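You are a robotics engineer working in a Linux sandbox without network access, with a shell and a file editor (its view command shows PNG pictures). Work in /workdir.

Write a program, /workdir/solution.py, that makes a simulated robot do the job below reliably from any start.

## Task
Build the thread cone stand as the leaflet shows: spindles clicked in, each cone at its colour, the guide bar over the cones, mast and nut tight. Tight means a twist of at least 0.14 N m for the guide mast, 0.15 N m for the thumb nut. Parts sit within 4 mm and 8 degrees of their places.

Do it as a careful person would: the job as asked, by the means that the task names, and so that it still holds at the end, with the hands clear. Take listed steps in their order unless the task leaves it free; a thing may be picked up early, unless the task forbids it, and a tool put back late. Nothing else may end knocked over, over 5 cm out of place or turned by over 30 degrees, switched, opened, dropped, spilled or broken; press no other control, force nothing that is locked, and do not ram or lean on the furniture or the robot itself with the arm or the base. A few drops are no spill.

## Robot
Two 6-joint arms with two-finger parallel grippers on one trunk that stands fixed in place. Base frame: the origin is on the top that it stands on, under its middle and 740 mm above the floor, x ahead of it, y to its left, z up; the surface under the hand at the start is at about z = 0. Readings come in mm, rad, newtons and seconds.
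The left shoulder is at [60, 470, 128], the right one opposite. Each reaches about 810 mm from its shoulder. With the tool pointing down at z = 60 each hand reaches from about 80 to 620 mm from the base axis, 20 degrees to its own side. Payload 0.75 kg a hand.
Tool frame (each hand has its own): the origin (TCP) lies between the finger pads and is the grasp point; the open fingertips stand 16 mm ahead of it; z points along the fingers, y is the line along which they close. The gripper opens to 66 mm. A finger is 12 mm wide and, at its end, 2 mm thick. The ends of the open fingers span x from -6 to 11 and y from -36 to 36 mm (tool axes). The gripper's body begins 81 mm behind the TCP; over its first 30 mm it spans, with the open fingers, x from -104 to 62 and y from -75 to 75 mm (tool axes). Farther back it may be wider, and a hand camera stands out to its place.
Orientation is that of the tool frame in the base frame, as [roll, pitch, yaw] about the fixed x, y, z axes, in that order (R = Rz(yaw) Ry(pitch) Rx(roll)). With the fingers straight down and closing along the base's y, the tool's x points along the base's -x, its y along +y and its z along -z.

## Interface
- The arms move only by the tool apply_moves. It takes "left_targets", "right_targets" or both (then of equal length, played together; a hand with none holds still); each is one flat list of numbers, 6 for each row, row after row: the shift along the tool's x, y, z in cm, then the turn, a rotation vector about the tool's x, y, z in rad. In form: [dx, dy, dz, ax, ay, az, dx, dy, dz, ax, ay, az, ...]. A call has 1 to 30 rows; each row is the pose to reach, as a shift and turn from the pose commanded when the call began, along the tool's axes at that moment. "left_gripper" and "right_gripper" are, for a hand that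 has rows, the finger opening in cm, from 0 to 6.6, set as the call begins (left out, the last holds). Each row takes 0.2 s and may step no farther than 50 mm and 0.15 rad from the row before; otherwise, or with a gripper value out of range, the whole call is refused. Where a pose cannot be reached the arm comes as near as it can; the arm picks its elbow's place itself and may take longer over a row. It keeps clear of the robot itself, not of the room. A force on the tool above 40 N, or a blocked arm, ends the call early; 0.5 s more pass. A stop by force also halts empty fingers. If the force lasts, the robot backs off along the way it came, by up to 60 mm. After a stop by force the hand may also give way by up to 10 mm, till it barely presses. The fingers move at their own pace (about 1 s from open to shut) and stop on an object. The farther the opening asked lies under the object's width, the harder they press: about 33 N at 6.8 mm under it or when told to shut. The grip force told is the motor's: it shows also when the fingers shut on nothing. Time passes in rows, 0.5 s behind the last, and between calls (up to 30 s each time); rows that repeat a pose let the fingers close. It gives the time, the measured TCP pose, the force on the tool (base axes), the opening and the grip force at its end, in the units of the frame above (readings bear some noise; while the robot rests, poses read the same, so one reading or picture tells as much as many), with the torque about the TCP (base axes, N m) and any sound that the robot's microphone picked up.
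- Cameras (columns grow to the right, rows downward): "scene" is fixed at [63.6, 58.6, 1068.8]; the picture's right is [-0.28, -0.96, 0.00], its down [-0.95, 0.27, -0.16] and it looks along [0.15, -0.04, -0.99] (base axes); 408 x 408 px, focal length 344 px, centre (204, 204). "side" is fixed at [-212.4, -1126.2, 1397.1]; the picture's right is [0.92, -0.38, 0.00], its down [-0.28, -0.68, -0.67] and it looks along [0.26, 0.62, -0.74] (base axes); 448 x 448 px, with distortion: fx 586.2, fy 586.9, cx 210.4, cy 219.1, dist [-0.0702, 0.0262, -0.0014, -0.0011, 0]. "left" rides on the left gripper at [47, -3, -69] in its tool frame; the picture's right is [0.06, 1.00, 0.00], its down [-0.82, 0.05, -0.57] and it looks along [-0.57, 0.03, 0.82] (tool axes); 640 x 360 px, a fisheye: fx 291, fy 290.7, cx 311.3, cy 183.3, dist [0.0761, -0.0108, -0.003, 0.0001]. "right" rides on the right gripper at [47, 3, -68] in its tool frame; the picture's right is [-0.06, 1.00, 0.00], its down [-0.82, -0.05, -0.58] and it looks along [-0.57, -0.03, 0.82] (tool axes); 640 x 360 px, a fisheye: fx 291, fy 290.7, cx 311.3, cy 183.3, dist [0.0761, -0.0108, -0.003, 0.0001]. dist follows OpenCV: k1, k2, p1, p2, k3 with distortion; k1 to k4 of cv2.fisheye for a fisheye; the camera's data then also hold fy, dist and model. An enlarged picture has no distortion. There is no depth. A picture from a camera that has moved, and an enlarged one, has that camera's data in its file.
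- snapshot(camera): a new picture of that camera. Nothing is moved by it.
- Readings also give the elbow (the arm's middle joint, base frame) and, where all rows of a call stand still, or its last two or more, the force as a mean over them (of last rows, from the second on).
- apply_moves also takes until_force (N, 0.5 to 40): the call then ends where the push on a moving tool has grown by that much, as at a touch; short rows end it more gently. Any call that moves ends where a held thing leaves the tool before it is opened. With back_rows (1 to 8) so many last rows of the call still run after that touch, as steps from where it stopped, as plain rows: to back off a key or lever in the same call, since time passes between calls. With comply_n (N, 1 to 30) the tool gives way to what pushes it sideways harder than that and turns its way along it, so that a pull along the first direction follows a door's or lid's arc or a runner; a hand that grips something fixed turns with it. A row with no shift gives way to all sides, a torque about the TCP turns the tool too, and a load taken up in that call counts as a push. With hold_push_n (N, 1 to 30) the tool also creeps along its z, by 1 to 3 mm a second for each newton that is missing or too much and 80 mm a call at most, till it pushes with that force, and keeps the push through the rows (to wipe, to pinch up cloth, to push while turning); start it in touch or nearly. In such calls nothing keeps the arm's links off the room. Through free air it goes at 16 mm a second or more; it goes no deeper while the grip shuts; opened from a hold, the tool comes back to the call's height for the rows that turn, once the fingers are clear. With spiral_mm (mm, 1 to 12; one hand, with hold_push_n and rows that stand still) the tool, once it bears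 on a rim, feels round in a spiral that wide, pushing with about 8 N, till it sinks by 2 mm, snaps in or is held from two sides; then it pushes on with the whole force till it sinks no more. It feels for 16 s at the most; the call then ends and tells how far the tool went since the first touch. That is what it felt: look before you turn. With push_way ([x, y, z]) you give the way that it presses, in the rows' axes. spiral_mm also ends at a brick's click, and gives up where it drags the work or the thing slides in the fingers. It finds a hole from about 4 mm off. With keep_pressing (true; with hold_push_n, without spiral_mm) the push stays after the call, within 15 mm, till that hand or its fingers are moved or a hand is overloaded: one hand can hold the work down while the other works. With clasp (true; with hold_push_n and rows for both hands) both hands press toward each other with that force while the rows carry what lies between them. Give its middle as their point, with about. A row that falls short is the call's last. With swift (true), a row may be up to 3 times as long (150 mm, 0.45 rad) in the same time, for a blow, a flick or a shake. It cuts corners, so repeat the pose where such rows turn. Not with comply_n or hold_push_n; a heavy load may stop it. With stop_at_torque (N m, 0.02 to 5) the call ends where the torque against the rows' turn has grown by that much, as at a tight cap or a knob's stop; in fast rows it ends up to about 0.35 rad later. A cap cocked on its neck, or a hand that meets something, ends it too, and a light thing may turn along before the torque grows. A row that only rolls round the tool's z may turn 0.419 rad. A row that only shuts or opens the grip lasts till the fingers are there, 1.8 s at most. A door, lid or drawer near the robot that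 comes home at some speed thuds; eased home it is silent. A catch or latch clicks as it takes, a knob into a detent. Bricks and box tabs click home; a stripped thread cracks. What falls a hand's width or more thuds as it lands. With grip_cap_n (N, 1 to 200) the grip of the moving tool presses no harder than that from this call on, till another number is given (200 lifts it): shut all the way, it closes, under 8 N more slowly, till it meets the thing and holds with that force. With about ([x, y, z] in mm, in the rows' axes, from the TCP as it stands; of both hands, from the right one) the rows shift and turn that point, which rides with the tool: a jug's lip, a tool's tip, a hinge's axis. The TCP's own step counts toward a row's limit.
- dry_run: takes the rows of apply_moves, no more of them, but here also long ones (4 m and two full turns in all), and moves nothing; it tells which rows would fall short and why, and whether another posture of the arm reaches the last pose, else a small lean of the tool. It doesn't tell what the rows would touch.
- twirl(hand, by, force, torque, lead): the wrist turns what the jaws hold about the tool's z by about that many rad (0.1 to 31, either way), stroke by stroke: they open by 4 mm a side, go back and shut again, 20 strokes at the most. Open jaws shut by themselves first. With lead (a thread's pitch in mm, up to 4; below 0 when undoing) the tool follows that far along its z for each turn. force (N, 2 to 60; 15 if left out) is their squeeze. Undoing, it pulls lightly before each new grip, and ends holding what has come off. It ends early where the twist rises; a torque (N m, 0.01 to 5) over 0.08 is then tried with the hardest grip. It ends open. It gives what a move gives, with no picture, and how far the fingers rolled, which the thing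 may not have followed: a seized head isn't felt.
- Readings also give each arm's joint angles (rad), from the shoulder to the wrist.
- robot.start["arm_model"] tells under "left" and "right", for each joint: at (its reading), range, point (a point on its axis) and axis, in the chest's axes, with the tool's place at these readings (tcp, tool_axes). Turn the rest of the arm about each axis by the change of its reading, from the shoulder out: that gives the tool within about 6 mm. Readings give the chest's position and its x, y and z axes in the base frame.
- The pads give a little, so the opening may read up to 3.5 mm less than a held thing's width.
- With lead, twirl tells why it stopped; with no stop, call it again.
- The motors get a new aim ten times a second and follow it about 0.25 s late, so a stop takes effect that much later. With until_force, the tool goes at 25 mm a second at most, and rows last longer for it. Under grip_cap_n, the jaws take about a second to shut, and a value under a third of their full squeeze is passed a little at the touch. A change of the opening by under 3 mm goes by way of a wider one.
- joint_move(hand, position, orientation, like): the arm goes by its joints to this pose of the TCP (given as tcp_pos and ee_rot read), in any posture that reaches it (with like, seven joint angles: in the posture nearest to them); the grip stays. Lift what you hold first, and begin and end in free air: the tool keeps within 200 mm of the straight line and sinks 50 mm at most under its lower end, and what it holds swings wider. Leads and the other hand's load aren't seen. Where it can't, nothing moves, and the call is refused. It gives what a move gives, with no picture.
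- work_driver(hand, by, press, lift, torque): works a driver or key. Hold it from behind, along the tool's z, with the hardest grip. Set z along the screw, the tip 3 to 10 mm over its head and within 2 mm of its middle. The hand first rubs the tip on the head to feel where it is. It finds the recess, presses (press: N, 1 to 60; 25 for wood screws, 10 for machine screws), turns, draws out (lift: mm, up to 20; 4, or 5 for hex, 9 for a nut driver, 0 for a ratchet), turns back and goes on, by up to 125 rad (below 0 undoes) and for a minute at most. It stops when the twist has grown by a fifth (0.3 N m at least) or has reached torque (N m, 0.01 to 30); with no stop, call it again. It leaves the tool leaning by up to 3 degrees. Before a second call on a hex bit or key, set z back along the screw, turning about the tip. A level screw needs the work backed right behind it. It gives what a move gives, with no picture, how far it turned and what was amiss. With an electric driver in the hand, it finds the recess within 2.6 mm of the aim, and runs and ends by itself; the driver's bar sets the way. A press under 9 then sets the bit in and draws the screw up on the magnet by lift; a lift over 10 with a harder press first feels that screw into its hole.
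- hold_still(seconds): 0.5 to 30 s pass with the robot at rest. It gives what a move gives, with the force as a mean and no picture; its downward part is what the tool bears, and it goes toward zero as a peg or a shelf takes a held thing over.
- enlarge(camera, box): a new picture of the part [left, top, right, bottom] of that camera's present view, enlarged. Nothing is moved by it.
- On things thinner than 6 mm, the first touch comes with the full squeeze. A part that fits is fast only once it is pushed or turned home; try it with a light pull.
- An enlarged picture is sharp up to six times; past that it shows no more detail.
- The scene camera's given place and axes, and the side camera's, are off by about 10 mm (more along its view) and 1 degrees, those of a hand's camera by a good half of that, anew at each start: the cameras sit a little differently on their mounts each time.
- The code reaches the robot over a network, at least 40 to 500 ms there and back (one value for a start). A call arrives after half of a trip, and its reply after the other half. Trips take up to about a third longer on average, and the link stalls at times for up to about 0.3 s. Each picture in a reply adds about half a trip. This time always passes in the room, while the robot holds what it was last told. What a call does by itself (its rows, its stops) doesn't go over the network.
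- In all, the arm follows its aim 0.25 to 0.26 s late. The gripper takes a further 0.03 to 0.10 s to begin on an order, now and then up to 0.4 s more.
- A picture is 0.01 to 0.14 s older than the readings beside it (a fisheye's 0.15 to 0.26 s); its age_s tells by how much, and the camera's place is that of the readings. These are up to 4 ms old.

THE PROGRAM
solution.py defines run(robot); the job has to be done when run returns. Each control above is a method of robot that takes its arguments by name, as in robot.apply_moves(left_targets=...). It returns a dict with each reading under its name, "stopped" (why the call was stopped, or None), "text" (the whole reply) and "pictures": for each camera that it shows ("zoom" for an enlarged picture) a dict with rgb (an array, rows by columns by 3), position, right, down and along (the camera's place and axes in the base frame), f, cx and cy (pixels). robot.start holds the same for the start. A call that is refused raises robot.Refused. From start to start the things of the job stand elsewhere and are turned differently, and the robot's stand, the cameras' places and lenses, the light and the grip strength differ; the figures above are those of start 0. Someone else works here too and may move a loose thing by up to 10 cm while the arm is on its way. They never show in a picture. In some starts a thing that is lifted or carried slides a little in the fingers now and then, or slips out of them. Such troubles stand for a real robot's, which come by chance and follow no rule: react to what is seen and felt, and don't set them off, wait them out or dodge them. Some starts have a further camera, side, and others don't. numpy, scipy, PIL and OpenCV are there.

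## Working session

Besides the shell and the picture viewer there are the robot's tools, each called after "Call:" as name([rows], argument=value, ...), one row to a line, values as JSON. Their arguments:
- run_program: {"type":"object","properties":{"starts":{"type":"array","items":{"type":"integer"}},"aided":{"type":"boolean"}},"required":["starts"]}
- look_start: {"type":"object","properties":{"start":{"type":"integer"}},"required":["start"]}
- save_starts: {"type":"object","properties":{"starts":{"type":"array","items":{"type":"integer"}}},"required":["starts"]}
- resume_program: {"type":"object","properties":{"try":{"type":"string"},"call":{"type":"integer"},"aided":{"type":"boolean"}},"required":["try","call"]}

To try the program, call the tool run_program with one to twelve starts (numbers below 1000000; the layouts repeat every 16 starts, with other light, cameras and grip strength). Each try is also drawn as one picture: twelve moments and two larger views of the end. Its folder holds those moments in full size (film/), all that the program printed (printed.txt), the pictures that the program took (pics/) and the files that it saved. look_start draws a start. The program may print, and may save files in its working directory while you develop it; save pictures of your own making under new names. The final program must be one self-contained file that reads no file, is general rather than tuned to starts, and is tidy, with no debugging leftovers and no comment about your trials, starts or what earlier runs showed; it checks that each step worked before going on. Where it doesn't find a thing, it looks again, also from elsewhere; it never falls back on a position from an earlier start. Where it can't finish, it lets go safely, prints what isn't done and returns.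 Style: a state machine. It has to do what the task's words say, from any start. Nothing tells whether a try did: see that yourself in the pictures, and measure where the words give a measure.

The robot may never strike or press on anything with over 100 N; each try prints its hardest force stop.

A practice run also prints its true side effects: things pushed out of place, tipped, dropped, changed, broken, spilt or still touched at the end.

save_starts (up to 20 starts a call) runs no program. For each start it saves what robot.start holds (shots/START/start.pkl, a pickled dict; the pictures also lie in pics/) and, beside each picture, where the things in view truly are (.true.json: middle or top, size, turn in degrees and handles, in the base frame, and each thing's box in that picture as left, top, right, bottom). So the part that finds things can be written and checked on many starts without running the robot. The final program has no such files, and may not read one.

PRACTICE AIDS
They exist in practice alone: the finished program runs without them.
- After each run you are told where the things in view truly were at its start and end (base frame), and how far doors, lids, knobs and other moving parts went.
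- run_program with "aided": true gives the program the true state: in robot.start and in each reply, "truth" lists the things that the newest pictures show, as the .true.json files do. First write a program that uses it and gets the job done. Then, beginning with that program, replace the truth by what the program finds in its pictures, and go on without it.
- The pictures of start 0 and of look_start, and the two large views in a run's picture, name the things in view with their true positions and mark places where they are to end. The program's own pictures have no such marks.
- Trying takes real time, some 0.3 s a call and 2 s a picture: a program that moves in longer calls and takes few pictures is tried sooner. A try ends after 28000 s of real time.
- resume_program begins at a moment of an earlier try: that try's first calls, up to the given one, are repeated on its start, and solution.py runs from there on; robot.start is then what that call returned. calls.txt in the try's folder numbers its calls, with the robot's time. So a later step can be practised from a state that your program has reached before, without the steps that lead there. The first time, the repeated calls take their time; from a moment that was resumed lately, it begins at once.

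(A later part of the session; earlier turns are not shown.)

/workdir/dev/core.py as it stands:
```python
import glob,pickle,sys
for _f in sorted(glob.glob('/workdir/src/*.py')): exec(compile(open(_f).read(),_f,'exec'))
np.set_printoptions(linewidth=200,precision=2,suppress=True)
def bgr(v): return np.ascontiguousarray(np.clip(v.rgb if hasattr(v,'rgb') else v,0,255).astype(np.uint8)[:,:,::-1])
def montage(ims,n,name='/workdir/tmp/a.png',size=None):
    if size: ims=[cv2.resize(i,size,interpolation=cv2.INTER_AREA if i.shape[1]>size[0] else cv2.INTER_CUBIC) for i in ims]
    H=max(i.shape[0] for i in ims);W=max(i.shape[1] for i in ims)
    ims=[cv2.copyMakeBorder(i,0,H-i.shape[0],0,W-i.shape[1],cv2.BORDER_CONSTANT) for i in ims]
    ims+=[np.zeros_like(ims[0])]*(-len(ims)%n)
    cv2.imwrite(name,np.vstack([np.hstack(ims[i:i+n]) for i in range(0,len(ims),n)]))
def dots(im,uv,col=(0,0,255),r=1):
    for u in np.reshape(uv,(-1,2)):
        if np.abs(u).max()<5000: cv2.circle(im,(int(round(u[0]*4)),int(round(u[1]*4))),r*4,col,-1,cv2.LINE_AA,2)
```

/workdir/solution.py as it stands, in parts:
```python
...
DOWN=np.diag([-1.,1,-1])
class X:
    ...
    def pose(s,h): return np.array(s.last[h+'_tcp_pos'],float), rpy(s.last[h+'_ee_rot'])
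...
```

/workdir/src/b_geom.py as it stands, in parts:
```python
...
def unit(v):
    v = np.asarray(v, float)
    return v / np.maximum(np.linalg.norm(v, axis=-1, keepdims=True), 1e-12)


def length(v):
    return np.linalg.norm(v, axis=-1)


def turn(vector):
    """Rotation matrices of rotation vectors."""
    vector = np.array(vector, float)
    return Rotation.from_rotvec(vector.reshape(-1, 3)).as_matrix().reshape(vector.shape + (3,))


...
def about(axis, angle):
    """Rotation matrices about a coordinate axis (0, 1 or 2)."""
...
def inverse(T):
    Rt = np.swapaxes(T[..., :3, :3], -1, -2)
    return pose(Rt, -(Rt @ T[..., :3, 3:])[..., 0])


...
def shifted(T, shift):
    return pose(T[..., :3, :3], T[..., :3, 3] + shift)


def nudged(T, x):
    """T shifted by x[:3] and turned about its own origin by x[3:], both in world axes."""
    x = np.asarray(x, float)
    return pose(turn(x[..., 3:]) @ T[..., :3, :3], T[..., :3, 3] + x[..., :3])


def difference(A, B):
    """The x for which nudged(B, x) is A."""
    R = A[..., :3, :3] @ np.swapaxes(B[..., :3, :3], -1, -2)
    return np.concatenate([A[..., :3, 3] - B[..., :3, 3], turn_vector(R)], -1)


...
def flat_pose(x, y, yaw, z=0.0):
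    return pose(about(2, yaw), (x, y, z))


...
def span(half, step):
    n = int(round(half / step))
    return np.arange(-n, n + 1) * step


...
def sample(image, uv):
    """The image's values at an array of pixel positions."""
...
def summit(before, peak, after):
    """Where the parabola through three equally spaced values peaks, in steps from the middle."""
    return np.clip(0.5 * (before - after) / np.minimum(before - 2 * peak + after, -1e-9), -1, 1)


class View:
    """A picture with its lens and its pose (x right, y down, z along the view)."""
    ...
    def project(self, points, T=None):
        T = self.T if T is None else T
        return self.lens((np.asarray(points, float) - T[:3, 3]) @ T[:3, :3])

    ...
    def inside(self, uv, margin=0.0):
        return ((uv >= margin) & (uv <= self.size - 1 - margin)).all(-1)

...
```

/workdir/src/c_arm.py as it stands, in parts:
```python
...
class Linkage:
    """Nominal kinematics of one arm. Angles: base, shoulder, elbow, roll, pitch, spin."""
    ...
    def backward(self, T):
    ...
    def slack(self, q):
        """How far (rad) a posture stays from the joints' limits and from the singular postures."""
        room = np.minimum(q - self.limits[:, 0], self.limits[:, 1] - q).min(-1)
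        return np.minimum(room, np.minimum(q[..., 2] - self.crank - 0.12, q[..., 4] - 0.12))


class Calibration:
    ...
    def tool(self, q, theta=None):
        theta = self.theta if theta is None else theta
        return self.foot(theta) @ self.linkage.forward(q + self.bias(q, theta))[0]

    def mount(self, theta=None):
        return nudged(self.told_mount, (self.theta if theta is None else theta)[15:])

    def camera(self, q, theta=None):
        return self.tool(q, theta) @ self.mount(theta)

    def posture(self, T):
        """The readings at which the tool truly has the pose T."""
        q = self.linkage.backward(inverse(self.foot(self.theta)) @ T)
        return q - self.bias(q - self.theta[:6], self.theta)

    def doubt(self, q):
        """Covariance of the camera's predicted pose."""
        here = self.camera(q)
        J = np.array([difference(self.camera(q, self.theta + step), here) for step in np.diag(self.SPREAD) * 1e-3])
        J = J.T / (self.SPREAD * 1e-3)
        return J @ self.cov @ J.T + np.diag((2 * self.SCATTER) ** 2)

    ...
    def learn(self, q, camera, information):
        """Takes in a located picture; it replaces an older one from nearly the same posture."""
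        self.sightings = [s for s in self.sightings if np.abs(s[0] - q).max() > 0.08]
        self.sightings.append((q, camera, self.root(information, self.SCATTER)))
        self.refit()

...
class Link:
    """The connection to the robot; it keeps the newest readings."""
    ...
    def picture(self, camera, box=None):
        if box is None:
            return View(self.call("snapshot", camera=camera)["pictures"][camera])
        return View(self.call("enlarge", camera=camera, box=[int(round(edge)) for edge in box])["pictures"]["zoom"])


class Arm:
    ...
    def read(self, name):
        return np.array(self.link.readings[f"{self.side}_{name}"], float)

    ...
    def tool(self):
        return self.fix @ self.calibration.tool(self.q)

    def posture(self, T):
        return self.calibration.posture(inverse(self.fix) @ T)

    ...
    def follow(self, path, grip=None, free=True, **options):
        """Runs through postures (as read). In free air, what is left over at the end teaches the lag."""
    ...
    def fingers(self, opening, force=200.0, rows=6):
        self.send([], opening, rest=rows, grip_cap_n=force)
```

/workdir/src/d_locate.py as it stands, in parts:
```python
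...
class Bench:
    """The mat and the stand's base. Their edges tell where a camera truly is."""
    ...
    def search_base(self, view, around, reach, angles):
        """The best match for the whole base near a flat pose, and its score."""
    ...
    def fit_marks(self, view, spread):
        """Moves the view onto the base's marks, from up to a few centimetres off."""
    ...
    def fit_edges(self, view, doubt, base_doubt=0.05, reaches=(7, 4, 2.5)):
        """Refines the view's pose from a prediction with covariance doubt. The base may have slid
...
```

```bash
cd /workdir; ls shots/0 shots/0/pics start0/pics; cat shots/0/pics/*scene.true.json | head -c 3500; ls tmp | head -50; cat solution.py | tail -30
```

```text
shots/0:
pics
start.pkl

shots/0/pics:
000_left.json
000_left.png
000_left.true.json
000_right.json
000_right.png
000_right.true.json
000_scene.json
000_scene.png
000_scene.true.json
000_side.json
000_side.png
000_side.true.json

start0/pics:
000_left.json
000_left.png
000_right.json
000_right.png
000_scene.json
000_scene.png
000_side.json
000_side.png
{"time_s": 0.0, "things": [{"name": "cone adapter", "centre": [305.0, 151.0, 26.0], "size": [34.0, 34.0, 34.0], "yaw": 113.0, "tilt": 0, "foot_top_z": [9.0, 43.0], "box": [142, 190, 153, 201]}, {"name": "cone adapter", "centre": [479.0, 200.0, 26.0], "size": [34.0, 34.0, 34.0], "yaw": 55.0, "tilt": 0, "foot_top_z": [9.0, 43.0], "box": [112, 142, 124, 154]}, {"name": "cone adapter", "centre": [194.0, 151.0, 23.0], "size": [34.0, 34.0, 34.0], "yaw": -73.0, "tilt": 25, "foot_top_z": [-2.0, 47.0], "box": [151, 223, 162, 235]}, {"name": "cone adapter", "centre": [480.0, 276.0, 26.0], "size": [34.0, 34.0, 34.0], "yaw": -177.0, "tilt": 0, "foot_top_z": [9.0, 43.0], "box": [88, 148, 100, 160]}, {"name": "overlocker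 cone", "centre": [204.0, -475.0, 41.0], "size": [47.0, 47.0, 82.0], "yaw": -105.0, "tilt": 0, "foot_top_z": [0.0, 82.0], "box": [348, 160, 360, 173]}, {"name": "overlocker cone", "centre": [368.0, -411.0, 50.0], "size": [47.0, 47.0, 82.0], "yaw": -38.0, "tilt": 0, "foot_top_z": [9.0, 91.0], "box": [304, 116, 323, 135]}, {"name": "overlocker cone", "centre": [229.0, -263.0, 50.0], "size": [47.0, 47.0, 82.0], "yaw": 46.0, "tilt": 0, "foot_top_z": [9.0, 91.0], "box": [274, 179, 289, 189]}, {"name": "overlocker cone", "centre": [342.0, -282.0, 50.0], "size": [47.0, 47.0, 82.0], "yaw": -151.0, "tilt": 0, "foot_top_z": [9.0, 91.0], "box": [268, 135, 286, 154]}, {"name": "thread guide bar", "centre": [455.0, -50.0, 24.0], "size": [264.0, 20.0, 9.0], "yaw": -90.0, "tilt": 0, "foot_top_z": [19.0, 28.0], "box": [155, 119, 236, 147]}, {"name": "steel spindle", "centre": [260.0, 312.0, 53.0], "size": [6.0, 6.0, 80.0], "yaw": -90.0, "tilt": 0, "foot_top_z": [13.0, 93.0]}, {"name": "steel spindle", "centre": [260.0, 267.0, 53.0], "size": [6.0, 6.0, 80.0], "yaw": -90.0, "tilt": 0, "foot_top_z": [13.0, 93.0]}, {"name": "steel spindle", "centre": [260.0, 222.0, 53.0], "size": [6.0, 6.0, 80.0], "yaw": -90.0, "tilt": 0, "foot_top_z": [13.0, 93.0]}, {"name": "steel spindle", "centre": [260.0, 177.0, 53.0], "size": [6.0, 6.0, 80.0], "yaw": -90.0, "tilt": 0, "foot_top_z": [13.0, 93.0]}, {"name": "guide mast", "centre": [440.0, 150.0, 93.0], "size": [25.0, 25.0, 167.0], "yaw": -90.0, "tilt": 0, "foot_top_z": [9.0, 176.0], "box": [123, 135, 141, 159]}, {"name": "thumb nut", "centre": [454.0, -215.0, 17.0], "size": [28.0, 28.0, 16.0], "yaw": 178.0, "tilt": 0, "foot_top_z": [9.0, 25.0], "box": [240, 116, 249, 125]}, {"name": "cone stand base", "centre": [320.0, -40.0, 23.0], "size": [310.0, 100.0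, 27.0], "yaw": -90.0, "tilt": 0, "foot_top_z": [9.0, 36.0], "box": [153, 145, 257, 203]}]}a.png
r0.png
res.pkl
res2.pkl
res3.pkl
s0.png
sc_a.png
sc_b.png
    w=p-R[:,2]*199.8-SH[h]; q1=np.arctan2(w[1],w[0]); r=np.hypot(w[0],w[1]); a=np.hypot(60,300); d=np.hypot(r,w[2]); o=np.arctan2(60,300)
    e=np.arccos(np.clip((d*d-a*a-9e4)/(600*a),-1,1)); q2=np.arctan2(r,w[2])-np.arctan2(300*np.sin(e),a+300*np.cos(e))-o; q3=e+o
    M=(Rz(q1)@Ry(q2+q3)).T@R
    return np.array([q1,q2,q3,np.arctan2(M[1,2],M[0,2]),np.arccos(M[2,2]),np.arctan2(M[2,1],-M[2,0])])
def qread(r,h): return np.array(r[h+'_joint angles'])[[0,1,3,4,5,6]]*SGN[h]
def run(robot):
    x=X(robot); out=[]
    x.go('left',[250,520,300],DOWN)
    h='right'; P=np.array([240,-120,200.]); x.go(h,P+[0,0,60],DOWN)
    r=x.call('joint_move',hand=h,position=P.tolist(),orientation=[np.pi,0,np.pi])
    p,R=P,DOWN; q0=ik(h,p,R); qc=q0.copy()
    def goq(q,n=1,hold=2,tag='',**k):
        nonlocal p,R,qc
        rows=[]
        for i in list(range(1,n+1))+[n]*hold:
            p1,R1=fk(h,qc+(q-qc)*i/n); rows+=[float(v) for v in np.r_[R.T@(p1-p)/10,lg(R.T@R1)]]
        r=x.call('apply_moves',**{h+'_targets':rows},**k); p,R,qc=p1,R1,q; out.append((h,tag,q,qread(r,h),r)); return r
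    for n,d in ((1,.02),(5,.02),(15,.02),(1,.004),(5,.004)):
        goq(q0-.12*np.array([1,1,-1,1,1,1])*d/.02-.04*np.array([1,1,-1,1,1,1]),8)
        goq(qc+.05*np.array([1,1,-1,1,1,1]),5)
        for i in range(10): goq(qc+d*np.array([1,1,-1,1,1,1]),n,tag=f'{n}_{d}')
    for i in range(6): goq(qc,1,tag='still')
    # press on the mat
    q=ik(h,np.array([225,-130,120.]),DOWN); goq(q,10,right_gripper=0.3)
    for z in list(range(60,-35,-5))+list(range(-25,60,5)):
        r=goq(ik(h,np.array([225,-130,z]),DOWN),3,3,tag='press')
        if r['stopped']: print(z,r['stopped'],r['text'][:300]); break
        if r['right_wrist_force'][2]>25: break
    goq(q,10,tag='up')
    pickle.dump(out,open('fr.pkl','wb'))
```

View /workdir/start0/pics/000_scene.png

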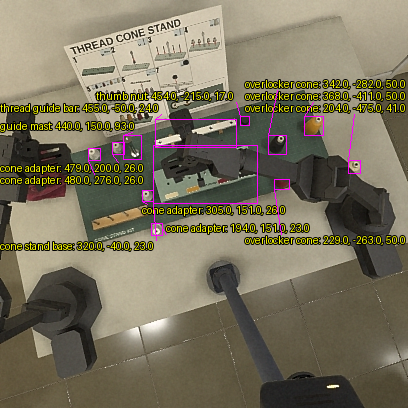

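View /workdir/start0/pics/000_right.png

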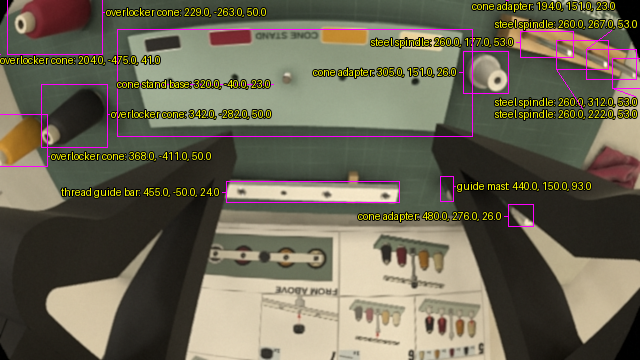

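```bash
cd /workdir/dev; cat > v16.py <<'E'
from core import *
for r in ('004_start8','005_start8','006_start8'):
    D=pickle.load(open(f'/workdir/runs/{r}/log.pkl','rb'))
    print(r,[(i,e['tag'],e['cam'],e['box'],round(e['read'].get(e['cam']+'_width',0))) for i,e in enumerate(D['log']) if e['box'] or e['tag']][:40])
S=D['start']
for h in ('left','right'):
    lk=Linkage(S['arm_model'][h],np.array(S['chest position'])); print(h,lk.limits.T,lk.sign)
E
python v16.py; cat e3.py
```

```text
004_start8 [(0, '6_0', 'scene', [np.float64(44.759191392961014), np.float64(41.96286993799721), np.float64(214.75919139296101), np.float64(211.9628699379972)], 0), (1, '6_45', 'scene', [np.float64(44.172237037836396), np.float64(41.794102837901576), np.float64(214.1722370378364), np.float64(211.79410283790156)], 0), (2, '6_90', 'scene', [np.float64(44.87582153972136), np.float64(42.07237996786324), np.float64(214.87582153972136), np.float64(212.07237996786324)], 0), (3, '6_135', 'scene', [np.float64(44.583739963853134), np.float64(41.37501685013612), np.float64(214.58373996385313), np.float64(211.37501685013612)], 0), (4, '6_180', 'scene', [np.float64(44.28260306783369), np.float64(41.15034435478432), np.float64(214.2826030678337), np.float64(211.15034435478432)], 0), (6, '40_180', 'scene', [np.float64(43.741826763970295), np.float64(39.89039297929979), np.float64(213.7418267639703), np.float64(209.8903929792998)], 0), (7, '40_90', 'scene', [np.float64(44.101764084705906), np.float64(41.6368819228402), np.float64(214.1017640847059), np.float64(211.6368819228402)], 0), (8, '40_0', 'scene', [np.float64(44.04676006980674), np.float64(42.08749359220076), np.float64(214.04676006980674), np.float64(212.08749359220076)], 0)]
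005_start8 [(0, 'y', 'scene', [np.float64(282.9072299855866), np.float64(58.92711449413635), np.float64(382.9072299855866), np.float64(158.92711449413633)], 0), (1, 'x', 'scene', [np.float64(282.9072299855866), np.float64(58.92711449413635), np.float64(382.9072299855866), np.float64(158.92711449413633)], 0), (2, 'x66', 'scene', [np.float64(282.9072299855866), np.float64(58.92711449413635), np.float64(382.9072299855866), np.float64(158.92711449413633)], 0), (3, 'p', 'scene', [np.float64(161.5070349417862), np.float64(150.27364645930544), np.float64(229.5070349417862), np.float64(218.27364645930544)], 0), (4, 'p', 'scene', [np.float64(192.3753045757834), np.float64(147.21219399462296), np.float64(260.3753045757834), np.float64(215.21219399462296)], 0), (5, 'p', 'scene', [np.float64(130.4337778095986), np.float64(153.35542916889656), np.float64(198.4337778095986), np.float64(221.35542916889656)], 0), (6, 'p', 'scene', [np.float64(160.6156452681986), np.float64(116.09816257112448), np.float64(228.6156452681986), np.float64(184.09816257112448)], 0), (7, 'p', 'scene', [np.float64(79.32547110883652), np.float64(172.67243207167985), np.float64(147.32547110883652), np.float64(240.67243207167985)], 0), (8, 'p', 'scene', [np.float64(102.40437744358627), np.float64(115.71778150859478), np.float64(170.40437744358627), np.float64(183.71778150859478)], 0), (9, 'p', 'scene', [np.float64(210.7659594124146), np.float64(107.91736523590185), np.float64(278.7659594124146), np.float64(175.91736523590185)], 0), (10, 'p', 'scene', [np.float64(234.3012249647888), np.float64(131.8050782101095), np.float64(302.3012249647888), np.float64(199.8050782101095)], 0), (11, 'p', 'scene', [np.float64(82.8512367751186), np.float64(157.54339118626243), np.float64(150.8512367751186), np.float64(225.54339118626243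)], 0), (12, 'm', 'scene', [np.float64(27.58413881165356), np.float64(117.44507368234088), np.float64(163.58413881165356), np.float64(253.44507368234088)], 0), (13, 'm', 'scene', [np.float64(127.58413881165356), np.float64(117.44507368234088), np.float64(263.5841388116536), np.float64(253.44507368234088)], 0), (14, 'm', 'scene', [np.float64(227.5841388116536), np.float64(117.44507368234088), np.float64(363.5841388116536), np.float64(253.44507368234088)], 0)]
006_start8 [(0, '0', 'right', None, 66), (1, '1', 'right', None, 66), (2, '2', 'right', None, 66), (3, '2z', 'right', [190, 0, 430, 200], 66), (4, '3', 'right', None, 66), (5, '4', 'right', None, 66), (6, '4z', 'right', [190, 0, 430, 200], 66), (7, '5', 'right', None, 66), (8, '6', 'right', None, 66), (9, '7', 'right', None, 66), (10, '8', 'right', None, 66), (11, '9', 'right', None, 66), (12, '10', 'right', None, 66), (13, '11', 'right', None, 66), (14, '12', 'right', None, 66), (15, '13', 'right', None, 66), (16, '14', 'right', None, 66), (17, '15', 'right', None, 66), (18, '0', 'left', None, 66), (19, '1', 'left', None, 66), (20, '2', 'left', None, 66), (21, '2z', 'left', [190, 0, 430, 200], 66), (22, '3', 'left', None, 66), (23, '4', 'left', None, 66), (24, '4z', 'left', [190, 0, 430, 200], 66), (25, '5', 'left', None, 66), (26, '6', 'left', None, 66), (27, '7', 'left', None, 66), (28, '8', 'left', None, 66), (29, '9', 'left', None, 66), (30, '10', 'left', None, 66), (31, '11', 'left', None, 66), (32, '12', 'left', None, 66), (33, '13', 'left', None, 66), (34, '14', 'left', None, 66), (35, '15', 'left', None, 66)]
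left [[-3.05 -1.82  0.03 -3.05 -1.83 -3.05]
 [ 3.05  1.22  3.11  3.05  2.2   3.05]] [-1.  1.  1. -1.  1. -1.]
right [[-3.05 -1.82  0.03 -3.05 -1.83 -3.05]
 [ 3.05  1.22  3.11  3.05  2.2   3.05]] [1. 1. 1. 1. 1. 1.]
def ori(yaw,lean,ldir):
    # tool down, turned by yaw about vertical; the wrist leans towards ldir
    a=np.radians(ldir); ax=np.array([-np.sin(a),np.cos(a),0])
    return rv(ax*np.radians(lean))@rv([0,0,np.radians(yaw)])@DOWN
def run(robot):
    x=X(robot); rng=np.random.default_rng(1)
    B=[t for t in robot.start.get('truth',[]) if t['name']=='steel spindle']
    s=np.array([t['centre'] for t in B]); bx=s[:,0].mean()+60; by=s[:,1].min()-217
    x.go('left',[250,520,300],DOWN); x.go('right',[290,-100,300],DOWN); x.go('right',[250,-560,300],DOWN)
    steps=[]
    for h,sg in (('right',-1),('left',1)):
        x.go(h,[bx-30,by+sg*150,290],DOWN)
        for i in range(16):
            yaw=[0,0,0,45,90,90,-45,-90,-90,0,0,0,45,-45,0,0][i]
            lean=[0,0,0,0,0,0,0,0,0,25,40,30,30,30,0,0][i]
            ld=[0,0,0,0,0,0,0,0,0,sg*90,sg*120,180,sg*135,sg*135,0,0][i]
            z=[250,180,110,150,130,200,150,130,200,150,130,150,150,150,150,220][i]
            P=[bx+rng.uniform(-60,-10),by+sg*rng.uniform(10,60),z]
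            R=ori(yaw,lean,ld)
            x.go(h,P,R); r=x.go(h,P,R); x.call('hold_still',seconds=.5)
            x.pic(h,tag=f'{i}')
            if i in (2,4): x.pic(h,[190,0,430,200],tag=f'{i}z')
        P=[bx-20,by+sg*50,150]; x.go(h,P,DOWN)
        for ax in range(3):
            for d in [1]*6+[-1]*10+[1]*4:
                v=np.zeros(3); v[ax]=d; r=x.rel(h,v)
                steps.append((h,ax,d,r[h+'_tcp_pos'],r[h+'_ee_rot'],r[h+'_wrist_force'],r[h+'_joint angles']))
        x.go(h,[bx-30,by+sg*150,290],DOWN)
        x.go(h,[250,sg*540,300],DOWN)
    pickle.dump(steps,open('steps.pkl','wb'))
    x.save()
```

```bash
cd /workdir; cat > build.sh <<'E'
#!/bin/bash
# build.sh [experiment files...] : concatenates src (and experiments) into solution.py
cd /workdir; cat src/*.py "$@" > solution.py; python -c "import ast;ast.parse(open('solution.py').read())"
E
chmod +x build.sh
cat > dev/xl.py <<'E'

import pickle
LOG=[]
def ori(yaw=0,lean=0,ldir=0):
    a=np.radians(ldir); ax=np.array([-np.sin(a),np.cos(a),0])
    return turn(ax*np.radians(lean))@about(2,np.radians(yaw))@DOWN
def keep(tag,v,arm=None,**k):
    d=dict(v.__dict__); d['rgb']=v.rgb.astype(np.uint8); d['cache']={}
    LOG.append(dict(tag=tag,view=d,side=arm and arm.side,q=arm and arm.q,width=arm and arm.width,tool=arm and arm.tool,**k))
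def dump(name='log.pkl',**k): pickle.dump(dict(log=LOG,**k),open(name,'wb'))
def jgo(arm,T,grip=None):
    q=arm.posture(T); n=int(np.abs(q-arm.q).max()/0.09)+1
    if arm.linkage.slack(q)<0: print('unreachable',T[:3,3].round(),q.round(2)); return False
    arm.follow(arm.q+(q-arm.q)*(np.arange(1,n+1)/n)[:,None],grip); return True
def xlook(arm,bench,box=None,tag='',learn=True):
    cal=arm.calibration; v=arm.link.picture(arm.side,box)
    q=arm.linkage.backward(v.told@inverse(cal.told_mount)) if box is None else None
    if box is not None:
        v.T=arm.last.T@inverse(arm.last.told)@v.told; keep(tag,v,arm); return v
    v.T=pred=cal.camera(q); doubt=cal.doubt(q)
    if not cal.sightings:
        s,T=bench.search_base(v,bench.base,60,span(.12,.02)); v.T=bench.base@inverse(T)@v.T; print('search',round(s,2),difference(T,bench.base).round(2))
    if np.sqrt(np.diag(doubt))[:3].max()>1.5:
        if bench.fit_marks(v,np.r_[[15.]*3,[.07]*3]): doubt=np.diag(np.r_[[5.]*3,[.03]*3]**2)
    I,base,n1,n2=bench.fit_edges(v,doubt)
    if learn and n1+n2>40: cal.learn(q,v.T,I)
    arm.last=v; keep(tag,v,arm,n=(n1,n2),pred=pred,qc=q,I=I); return v
def xsetup(robot):
    link=Link(robot); arms={h:Arm(link,h) for h in ('left','right')}
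    s=np.array([t['centre'] for t in robot.start['truth'] if t['name']=='steel spindle']); bx=s[:,0].mean()+60; by=s[:,1].min()-217
    bench=Bench(); bench.base=flat_pose(bx,by,0); bench.mat=flat_pose(bx+34.8,by-.1,0)
    return link,arms,bench
def home(arm):
    sg=1 if arm.side=='left' else -1
    T=arm.tool.copy(); T[2,3]=max(T[2,3],250); jgo(arm,T)
    jgo(arm,pose(ori(sg*50),(190,sg*625,270)))
def xcal(arm,bench,short=False):
    sg=1 if arm.side=='left' else -1; bx,by=bench.base[:2,3]
    V=[(-50,60,260,0,0,0),(-40,40,170,-sg*70,15,sg*110),(-30,30,160,-sg*20,42,sg*120),(-40,50,160,sg*60,20,sg*90),(-30,60,170,-sg*30,35,180),(-10,40,170,-sg*120,35,sg*60)]
    for i,(x,y,z,yaw,lean,ld) in enumerate(V):
        T=pose(ori(yaw,lean,ld),(bx+x,by+sg*y,z))
        while arm.linkage.slack(arm.posture(T))<0.05: T=shifted(T,(-8,sg*15,0))
        jgo(arm,T); xlook(arm,bench,tag=f'cal{i}'); e=LOG[-1]
        print(arm.side,i,'pred',length(difference(e['view']['T'],e['pred'])[:3]).round(1),e['n'],'miss',difference(arm.tool,T)[:3].round(1))
E
cat > dev/x1.py <<'E'
def run(robot):
    link,arms,bench=xsetup(robot); bx,by=bench.base[:2,3]
    for a in arms.values(): home(a)
    keep('scene',link.picture('scene'))
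    for h in ('right','left'):
        a=arms[h]; sg=1 if h=='left' else -1
        xcal(a,bench)
        jgo(a,pose(ori(-sg*90,15,sg*110),(bx-20,by+sg*40,200)))
        jgo(a,pose(ori(-sg*90,15,sg*110),(bx-20,by+sg*40,75)))
        for w in (66,45,25,8):
            a.fingers(w); xlook(a,bench,tag=f'fing{w}'); xlook(a,bench,[140,70,480,360],tag=f'fingz{w}')
        jgo(a,pose(ori(-sg*90,15,sg*110),(bx-20,by+sg*40,220)),66)
        home(a)
        xlook(a,bench,tag='home',learn=False)
    dump(theta={h:a.calibration.theta for h,a in arms.items()},mount={h:a.calibration.mount() for h,a in arms.items()},start=dict(robot.start))
E
./build.sh dev/xl.py dev/x1.py
```

```text
(no output)
```

Call:
run_program(starts=[4,8], aided=true)

```text
start 4: the program ran to its end; ended at 135 s after 65 calls; force stops 0; side effects: none; picture: runs/009_start4/film.png
truly, at the start (base frame, mm): cone adapter middle [491.0, 309.0, 26.0], turned -25.0 degrees; cone adapter middle [343.0, 454.0, 26.0], turned 137.0 degrees; cone adapter middle [340.0, 389.0, 26.0], turned 25.0 degrees; cone adapter middle [115.0, 344.0, 17.0], turned -176.0 degrees; overlocker cone middle [123.0, -311.0, 41.0], turned -87.0 degrees; overlocker cone middle [365.0, -244.0, 50.0], turned -22.0 degrees; overlocker cone middle [282.0, -202.0, 50.0], turned 35.0 degrees; overlocker cone middle [350.0, -165.0, 50.0], turned -90.0 degrees; thread guide bar middle [455.0, 50.0, 24.0], turned -90.0 degrees; steel spindle middle [260.0, 412.0, 53.0], turned -90.0 degrees; steel spindle middle [260.0, 367.0, 53.0], turned -90.0 degrees; steel spindle middle [260.0, 322.0, 53.0], turned -90.0 degrees; steel spindle middle [260.0, 277.0, 53.0], turned -90.0 degrees; guide mast middle [440.0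, 250.0, 93.0], turned -90.0 degrees; thumb nut middle [475.0, -138.0, 17.0], turned -176.0 degrees; cone stand base middle [320.0, 60.0, 23.0], turned -90.0 degrees
truly, at the end (base frame, mm): cone adapter middle [491.0, 309.0, 26.0], turned -25.0 degrees; cone adapter middle [343.0, 454.0, 26.0], turned 137.0 degrees; cone adapter middle [340.0, 389.0, 26.0], turned 25.0 degrees; cone adapter middle [115.0, 344.0, 17.0], turned -176.0 degrees; overlocker cone middle [123.0, -311.0, 41.0], turned -87.0 degrees; overlocker cone middle [365.0, -244.0, 50.0], turned -22.0 degrees; overlocker cone middle [282.0, -202.0, 50.0], turned 35.0 degrees; overlocker cone middle [350.0, -165.0, 50.0], turned -90.0 degrees; thread guide bar middle [455.0, 50.0, 24.0], turned -90.0 degrees; steel spindle middle [260.0, 412.0, 53.0], turned -90.0 degrees; steel spindle middle [260.0, 367.0, 53.0], turned -90.0 degrees; steel spindle middle [260.0, 322.0, 53.0], turned -90.0 degrees; steel spindle middle [260.0, 277.0, 53.0], turned -90.0 degrees; guide mast middle [440.0, 250.0, 93.0], turned -90.0 degrees; thumb nut middle [475.0, -138.0, 17.0], turned -176.0 degrees; red top middle [476.0, 568.0, 32.0], its own corners (two of the hem, then the upper outer ends) [[480.0, 489.0, 1.0], [472.0, 561.0, 1.0], [574.0, 617.0, 1.0], [399.0, 513.0, 1.0]], the middle of its top edge [498.0, 652.0, 5.0], 21% lying open
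search 0.86 [ 8. 28.  0.  0.  0.  0.]
right 0 pred 7.0 (71, 229) miss [  1.9 -11.6  -5.6]
right 1 pred 10.9 (48, 110) miss [16.8 -2.1  2.8]
right 2 pred 0.4 (28, 90) miss [ 4.7 -2.6 -0.6]
right 3 pred 2.1 (48, 130) miss [ 5.6 -0.6 -3.4]
right 4 pred 1.6 (46, 143) miss [ 3.8 -1.9  0.3]
right 5 pred 0.8 (33, 98) miss [ 3.7 -0.9 -1. ]
search 0.83 [  2.  -19.9   0.    0.    0.    0.1]
left 0 pred 14.6 (60, 197) miss [11.2  1.1 -8.3]
left 1 pred 8.4 (43, 115) miss [-4.6 -2.9  8. ]
left 2 pred 2.1 (27, 89) miss [3.4 2.  4.7]
left 3 pred 0.2 (44, 140) miss [1.  1.9 0.9]
left 4 pred 0.7 (37, 79) miss [ 0.7  1.8 -0.2]
left 5 pred 1.2 (35, 92) miss [-0.7  1.6 -0.2]

start 8: the program ran to its end; ended at 118 s after 65 calls; force stops 0; side effects: none; picture: runs/009_start8/film.png
truly, at the start (base frame, mm): cone adapter middle [192.0, 242.0, 22.0], turned 37.0 degrees; cone adapter middle [120.0, 32.0, 17.0], turned -35.0 degrees; cone adapter middle [456.0, 225.0, 26.0], turned 64.0 degrees; cone adapter middle [322.0, 237.0, 26.0], turned 7.0 degrees; overlocker cone middle [308.0, -424.0, 50.0], turned -70.0 degrees; overlocker cone middle [356.0, -339.0, 50.0], turned -69.0 degrees; overlocker cone middle [240.0, -272.0, 50.0], turned -136.0 degrees; overlocker cone middle [350.0, -265.0, 50.0], turned -90.0 degrees; thread guide bar middle [455.0, -50.0, 24.0], turned -90.0 degrees; steel spindle middle [260.0, 312.0, 53.0], turned -90.0 degrees; steel spindle middle [260.0, 267.0, 53.0], turned -90.0 degrees; steel spindle middle [260.0, 222.0, 53.0], turned -90.0 degrees; steel spindle middle [260.0, 177.0, 53.0], turned -90.0 degrees; guide mast middle [440.0, 150.0, 93.0], turned -90.0 degrees; thumb nut middle [469.0, -238.0, 17.0], turned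 47.0 degrees; red top middle [476.0, 468.0, 32.0], its own corners (two of the hem, then the upper outer ends) [[480.0, 389.0, 1.0], [472.0, 461.0, 1.0], [574.0, 517.0, 1.0], [399.0, 413.0, 1.0]], the middle of its top edge [498.0, 552.0, 5.0], 21% lying open
truly, at the end (base frame, mm): cone adapter middle [192.0, 242.0, 22.0], turned 37.0 degrees; cone adapter middle [120.0, 32.0, 17.0], turned -35.0 degrees; cone adapter middle [456.0, 225.0, 26.0], turned 64.0 degrees; cone adapter middle [322.0, 237.0, 26.0], turned 7.0 degrees; overlocker cone middle [308.0, -424.0, 50.0], turned -70.0 degrees; overlocker cone middle [356.0, -339.0, 50.0], turned -69.0 degrees; overlocker cone middle [240.0, -272.0, 50.0], turned -136.0 degrees; overlocker cone middle [350.0, -265.0, 50.0], turned -90.0 degrees; thread guide bar middle [455.0, -50.0, 24.0], turned -90.0 degrees; steel spindle middle [260.0, 312.0, 53.0], turned -90.0 degrees; steel spindle middle [260.0, 267.0, 53.0], turned -90.0 degrees; steel spindle middle [260.0, 222.0, 53.0], turned -90.0 degrees; steel spindle middle [260.0, 177.0, 53.0], turned -90.0 degrees; guide mast middle [440.0, 150.0, 93.0], turned -90.0 degrees; thumb nut middle [469.0, -238.0, 17.0], turned 47.0 degrees; red top middle [476.0, 468.0, 32.0], its own corners (two of the hem, then the upper outer ends) [[480.0, 389.0, 1.0], [472.0, 461.0, 1.0], [574.0, 517.0, 1.0], [399.0, 413.0, 1.0]], the middle of its top edge [498.0, 552.0, 5.0], 21% lying open
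search 0.84 [ 11.02 -16.69   0.     0.     0.    -0.06]
right 0 pred 4.2 (67, 218) miss [-5.1  5.1 -3. ]
right 1 pred 6.7 (48, 100) miss [ 0.7 -8.5 -0.9]
right 2 pred 1.2 (27, 89) miss [-2.  -2.3 -1.8]
right 3 pred 1.2 (50, 142) miss [-0.8 -1.5 -4.5]
right 4 pred 0.7 (43, 104) miss [-1.  -1.9 -2.5]
right 5 pred 0.8 (31, 93) miss [ 0.  -0.  -1.1]
search 0.9 [  4.96 -23.82   0.     0.     0.     0.04]
left 0 pred 5.1 (65, 173) miss [ 0.2 12.  -3. ]
left 1 pred 5.0 (44, 96) miss [9.3 5.2 0.2]
left 2 pred 0.8 (31, 72) miss [ 3.   3.8 -1.6]
left 3 pred 1.0 (41, 123) miss [ 3.7  4.4 -7.1]
left 4 pred 0.1 (38, 76) miss [ 2.   4.  -3.7]
left 5 pred 0.5 (29, 81) miss [ 4.2  2.9 -2.2]
```

```bash
cd /workdir/dev; cat >> core.py <<'E'
def load(run,name='log.pkl'):
    D=pickle.load(open(f'/workdir/runs/{run}/{name}','rb'))
    for e in D['log']:
        if 'view' in e:
            v=View.__new__(View); v.__dict__.update(e['view']); v.rgb=v.rgb.astype(np.float32); e['v']=v
    return D
E
cat > v17.py <<'E'
from core import *
D=load('009_start8')
L=[e for e in D['log'] if e['tag'].startswith('fingz') and e['side']=='right']
montage([cv2.convertScaleAbs(bgr(e['v']),alpha=1.8) for e in L],2)
print([e['width'] for e in L],L[0]['v'].focal)
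for r in ('009_start8','009_start4'):
    D=load(r)
    for h in D['mount']: print(r,h,D['mount'][h][:3,3],D['theta'][h][15:18],np.degrees(D['theta'][h][18:]),np.degrees(D['theta'][h][:6]))
E
python v17.py
```

```text
[66.1, 44.8, 25.1, 8.0] [442. 442.]
009_start8 left [ 51.26  -2.57 -73.66] [ 3.63  0.43 -6.32] [-0.21  0.14  0.07] [-0.28  0.76 -0.37  1.44  2.46  2.01]
009_start8 right [ 47.23   8.22 -68.27] [-0.4   5.61  0.11] [-0.12  0.03 -0.21] [-0.52 -0.06  0.08  1.26 -0.37 -3.78]
009_start4 left [ 40.45  -3.92 -57.38] [-6.08 -1.76  9.8 ] [-0.9   0.49  0.21] [-0.31 -0.1   0.01  1.5   1.51  4.79]
009_start4 right [ 56.56   2.02 -68.99] [ 9.7  -1.27 -0.7 ] [-0.48  0.47  0.03] [ 0.51  0.26 -0.02 -2.06  3.4   0.18]
```

View /workdir/tmp/a.png

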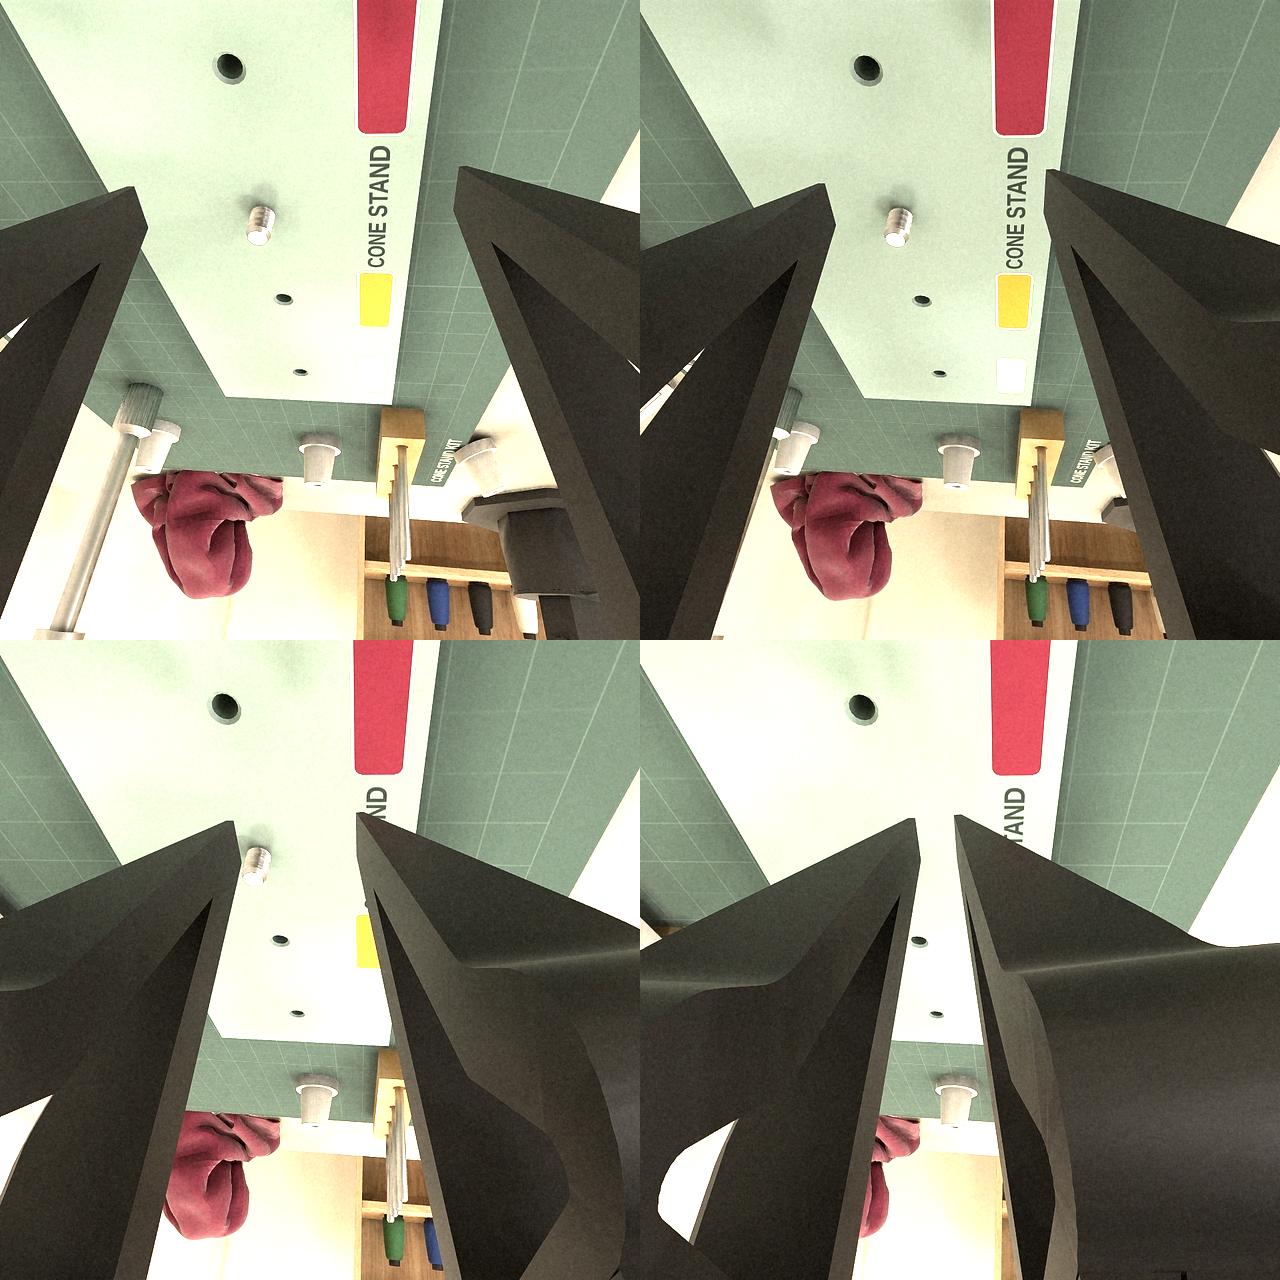

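```bash
cd /workdir/dev; cat > v18.py <<'E'
from core import *
data=[]; M0=[]
for r in ('009_start8','009_start4'):
    D=load(r)
    for h in ('right','left'):
        L=[e for e in D['log'] if e['side']==h]
        for i,e in enumerate(L):
            if e['tag'].startswith('fingz'):
                rel=inverse(L[i-1]['v'].told)@e['v'].told
                data.append((len(M0),e['width'],e['v'],rel))
        M0.append(D['mount'][h])
def corners(g,w,s):
    # g: per finger A(x,y,z) B C, far point of outer edge (x,y at z=-15), far point of inner edge (x,y at z=-45)
    A,B,C=g[0:3],g[3:6],g[6:9]; O=np.r_[g[9:11],-15]; I=np.r_[g[11:13],-45]
    P=np.array([O,A,B,C,I]); P[:,1]=s*(P[:,1]+w/2); return P
g0=np.array([8,2,16,8,0,16,-4,0,16,15,13,-22,0.])
def unpack(x): return x[:13],x[13:26],[nudged(M,x[26+6*i:32+6*i]) for i,M in enumerate(M0)]
def segs(x):
    gl,gr,M=unpack(x)
    for k,w,v,rel in data:
        for s,g in ((-1,gl),(1,gr)):
            uv=v.project(corners(g,w,s),M[k]@rel)
            for j in range(4): yield v,s,j,uv[j],uv[j+1]
def meas(x,reach):
    out=[]
    for v,s,j,a,b in segs(x):
        n=[10,2,5,16][j]; t=np.linspace(.3,.7,n) if j==1 else np.linspace(.12,.9,n); p=a+(b-a)*t[:,None]; d=unit(b-a); nrm=np.array([d[1],-d[0]])*-s
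        off=span(reach,.25); prof=sample(v.rgb,p[:,None]+nrm*off[:,None]).mean(-1); sl=gaussian_filter1d(prof,3,axis=1,order=1); lg=gaussian_filter1d(np.log(prof+10),3,axis=1,order=1)
        jj=sl[:,1:-1].argmax(1)+1; r=np.arange(n); ok=(sl[r,jj]>1.0)&v.inside(p,reach+2)&(prof[r,np.maximum(jj-10,0)]<50)
        out.append((p+nrm*(off[jj]+.25*summit(sl[r,jj-1],sl[r,jj],sl[r,jj+1]))[:,None])[ok])
    return out
def res(x,ms):
    o=[]
    for (v,s,j,a,b),m in zip(segs(x),ms):
        d=unit(b-a); o.append((m-a)@np.array([d[1],-d[0]])/.3)
    gl,gr,M=unpack(x)
    for i in range(len(M0)):
        dd=difference(M[i],pose(about(2,x[-len(M0)+i]))@M0[i]); o.append(dd/np.r_[.4,.4,1.,.002,.002,.002])
    o.append((gl-g0)/5); o.append((gr-g0)/5); o.append((gl-gr)/.3)
    for g in (gl,gr): o.append(np.array([g[0]-g[3],g[2]-g[5]])/.3)
    return np.concatenate(o)
x=np.r_[g0,g0,np.zeros(7*len(M0))]
for reach in (30,15,6,3):
    ms=meas(x,reach); s=least_squares(res,x,args=(ms,),loss='soft_l1',f_scale=max(1,reach/3),x_scale=np.r_[np.ones(26),np.tile([1,1,1,.01,.01,.01],len(M0)),[.01]*len(M0)],max_nfev=15); x=s.x; n=sum(len(m) for m in ms); print(reach,n,np.median(np.abs(s.fun[:n]))*.3)
gl,gr,M=unpack(x); print(gl,'\n',gr); print(s.fun[n:n+24].reshape(-1,6),np.degrees(x[-4:]))
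ims=[]
for k,w,v,rel in data[::3]:
    im=cv2.convertScaleAbs(bgr(v),alpha=1.8)
    for s_,g in ((-1,gl),(1,gr)): cv2.polylines(im,[(v.project(corners(g,w,s_),M[k]@rel)*16).astype(np.int32)],False,(0,0,255),1,cv2.LINE_AA,4)
    ims.append(im[100:450])
montage(ims,2)
E
time python v18.py
```

```text
30 718 0.5847500434437136
15 812 0.29547912956908673
6 813 0.2591974356674506
3 817 0.2306075219501472
[  9.01   1.26  14.82   8.66   0.04  15.14  -1.16   0.01  14.94  15.1   14.03 -22.93   5.91] 
 [  8.41   1.35  15.64   8.48  -0.22  15.43  -1.37  -0.35  15.21  14.31  15.55 -23.26   6.03]
[[-0.84  0.6   1.61  4.94  0.68 -0.15]
 [-1.21  0.37 -0.41  1.52  1.78 -0.08]
 [ 0.53 -0.77  0.24  4.55 -1.4   0.18]
 [ 1.78 -2.03 -1.3   1.66 -1.04  0.16]] [ 0.88 -0.19  0.39 -0.58]
real	0m10.016s
user	0m12.757s
sys	0m0.397s
```

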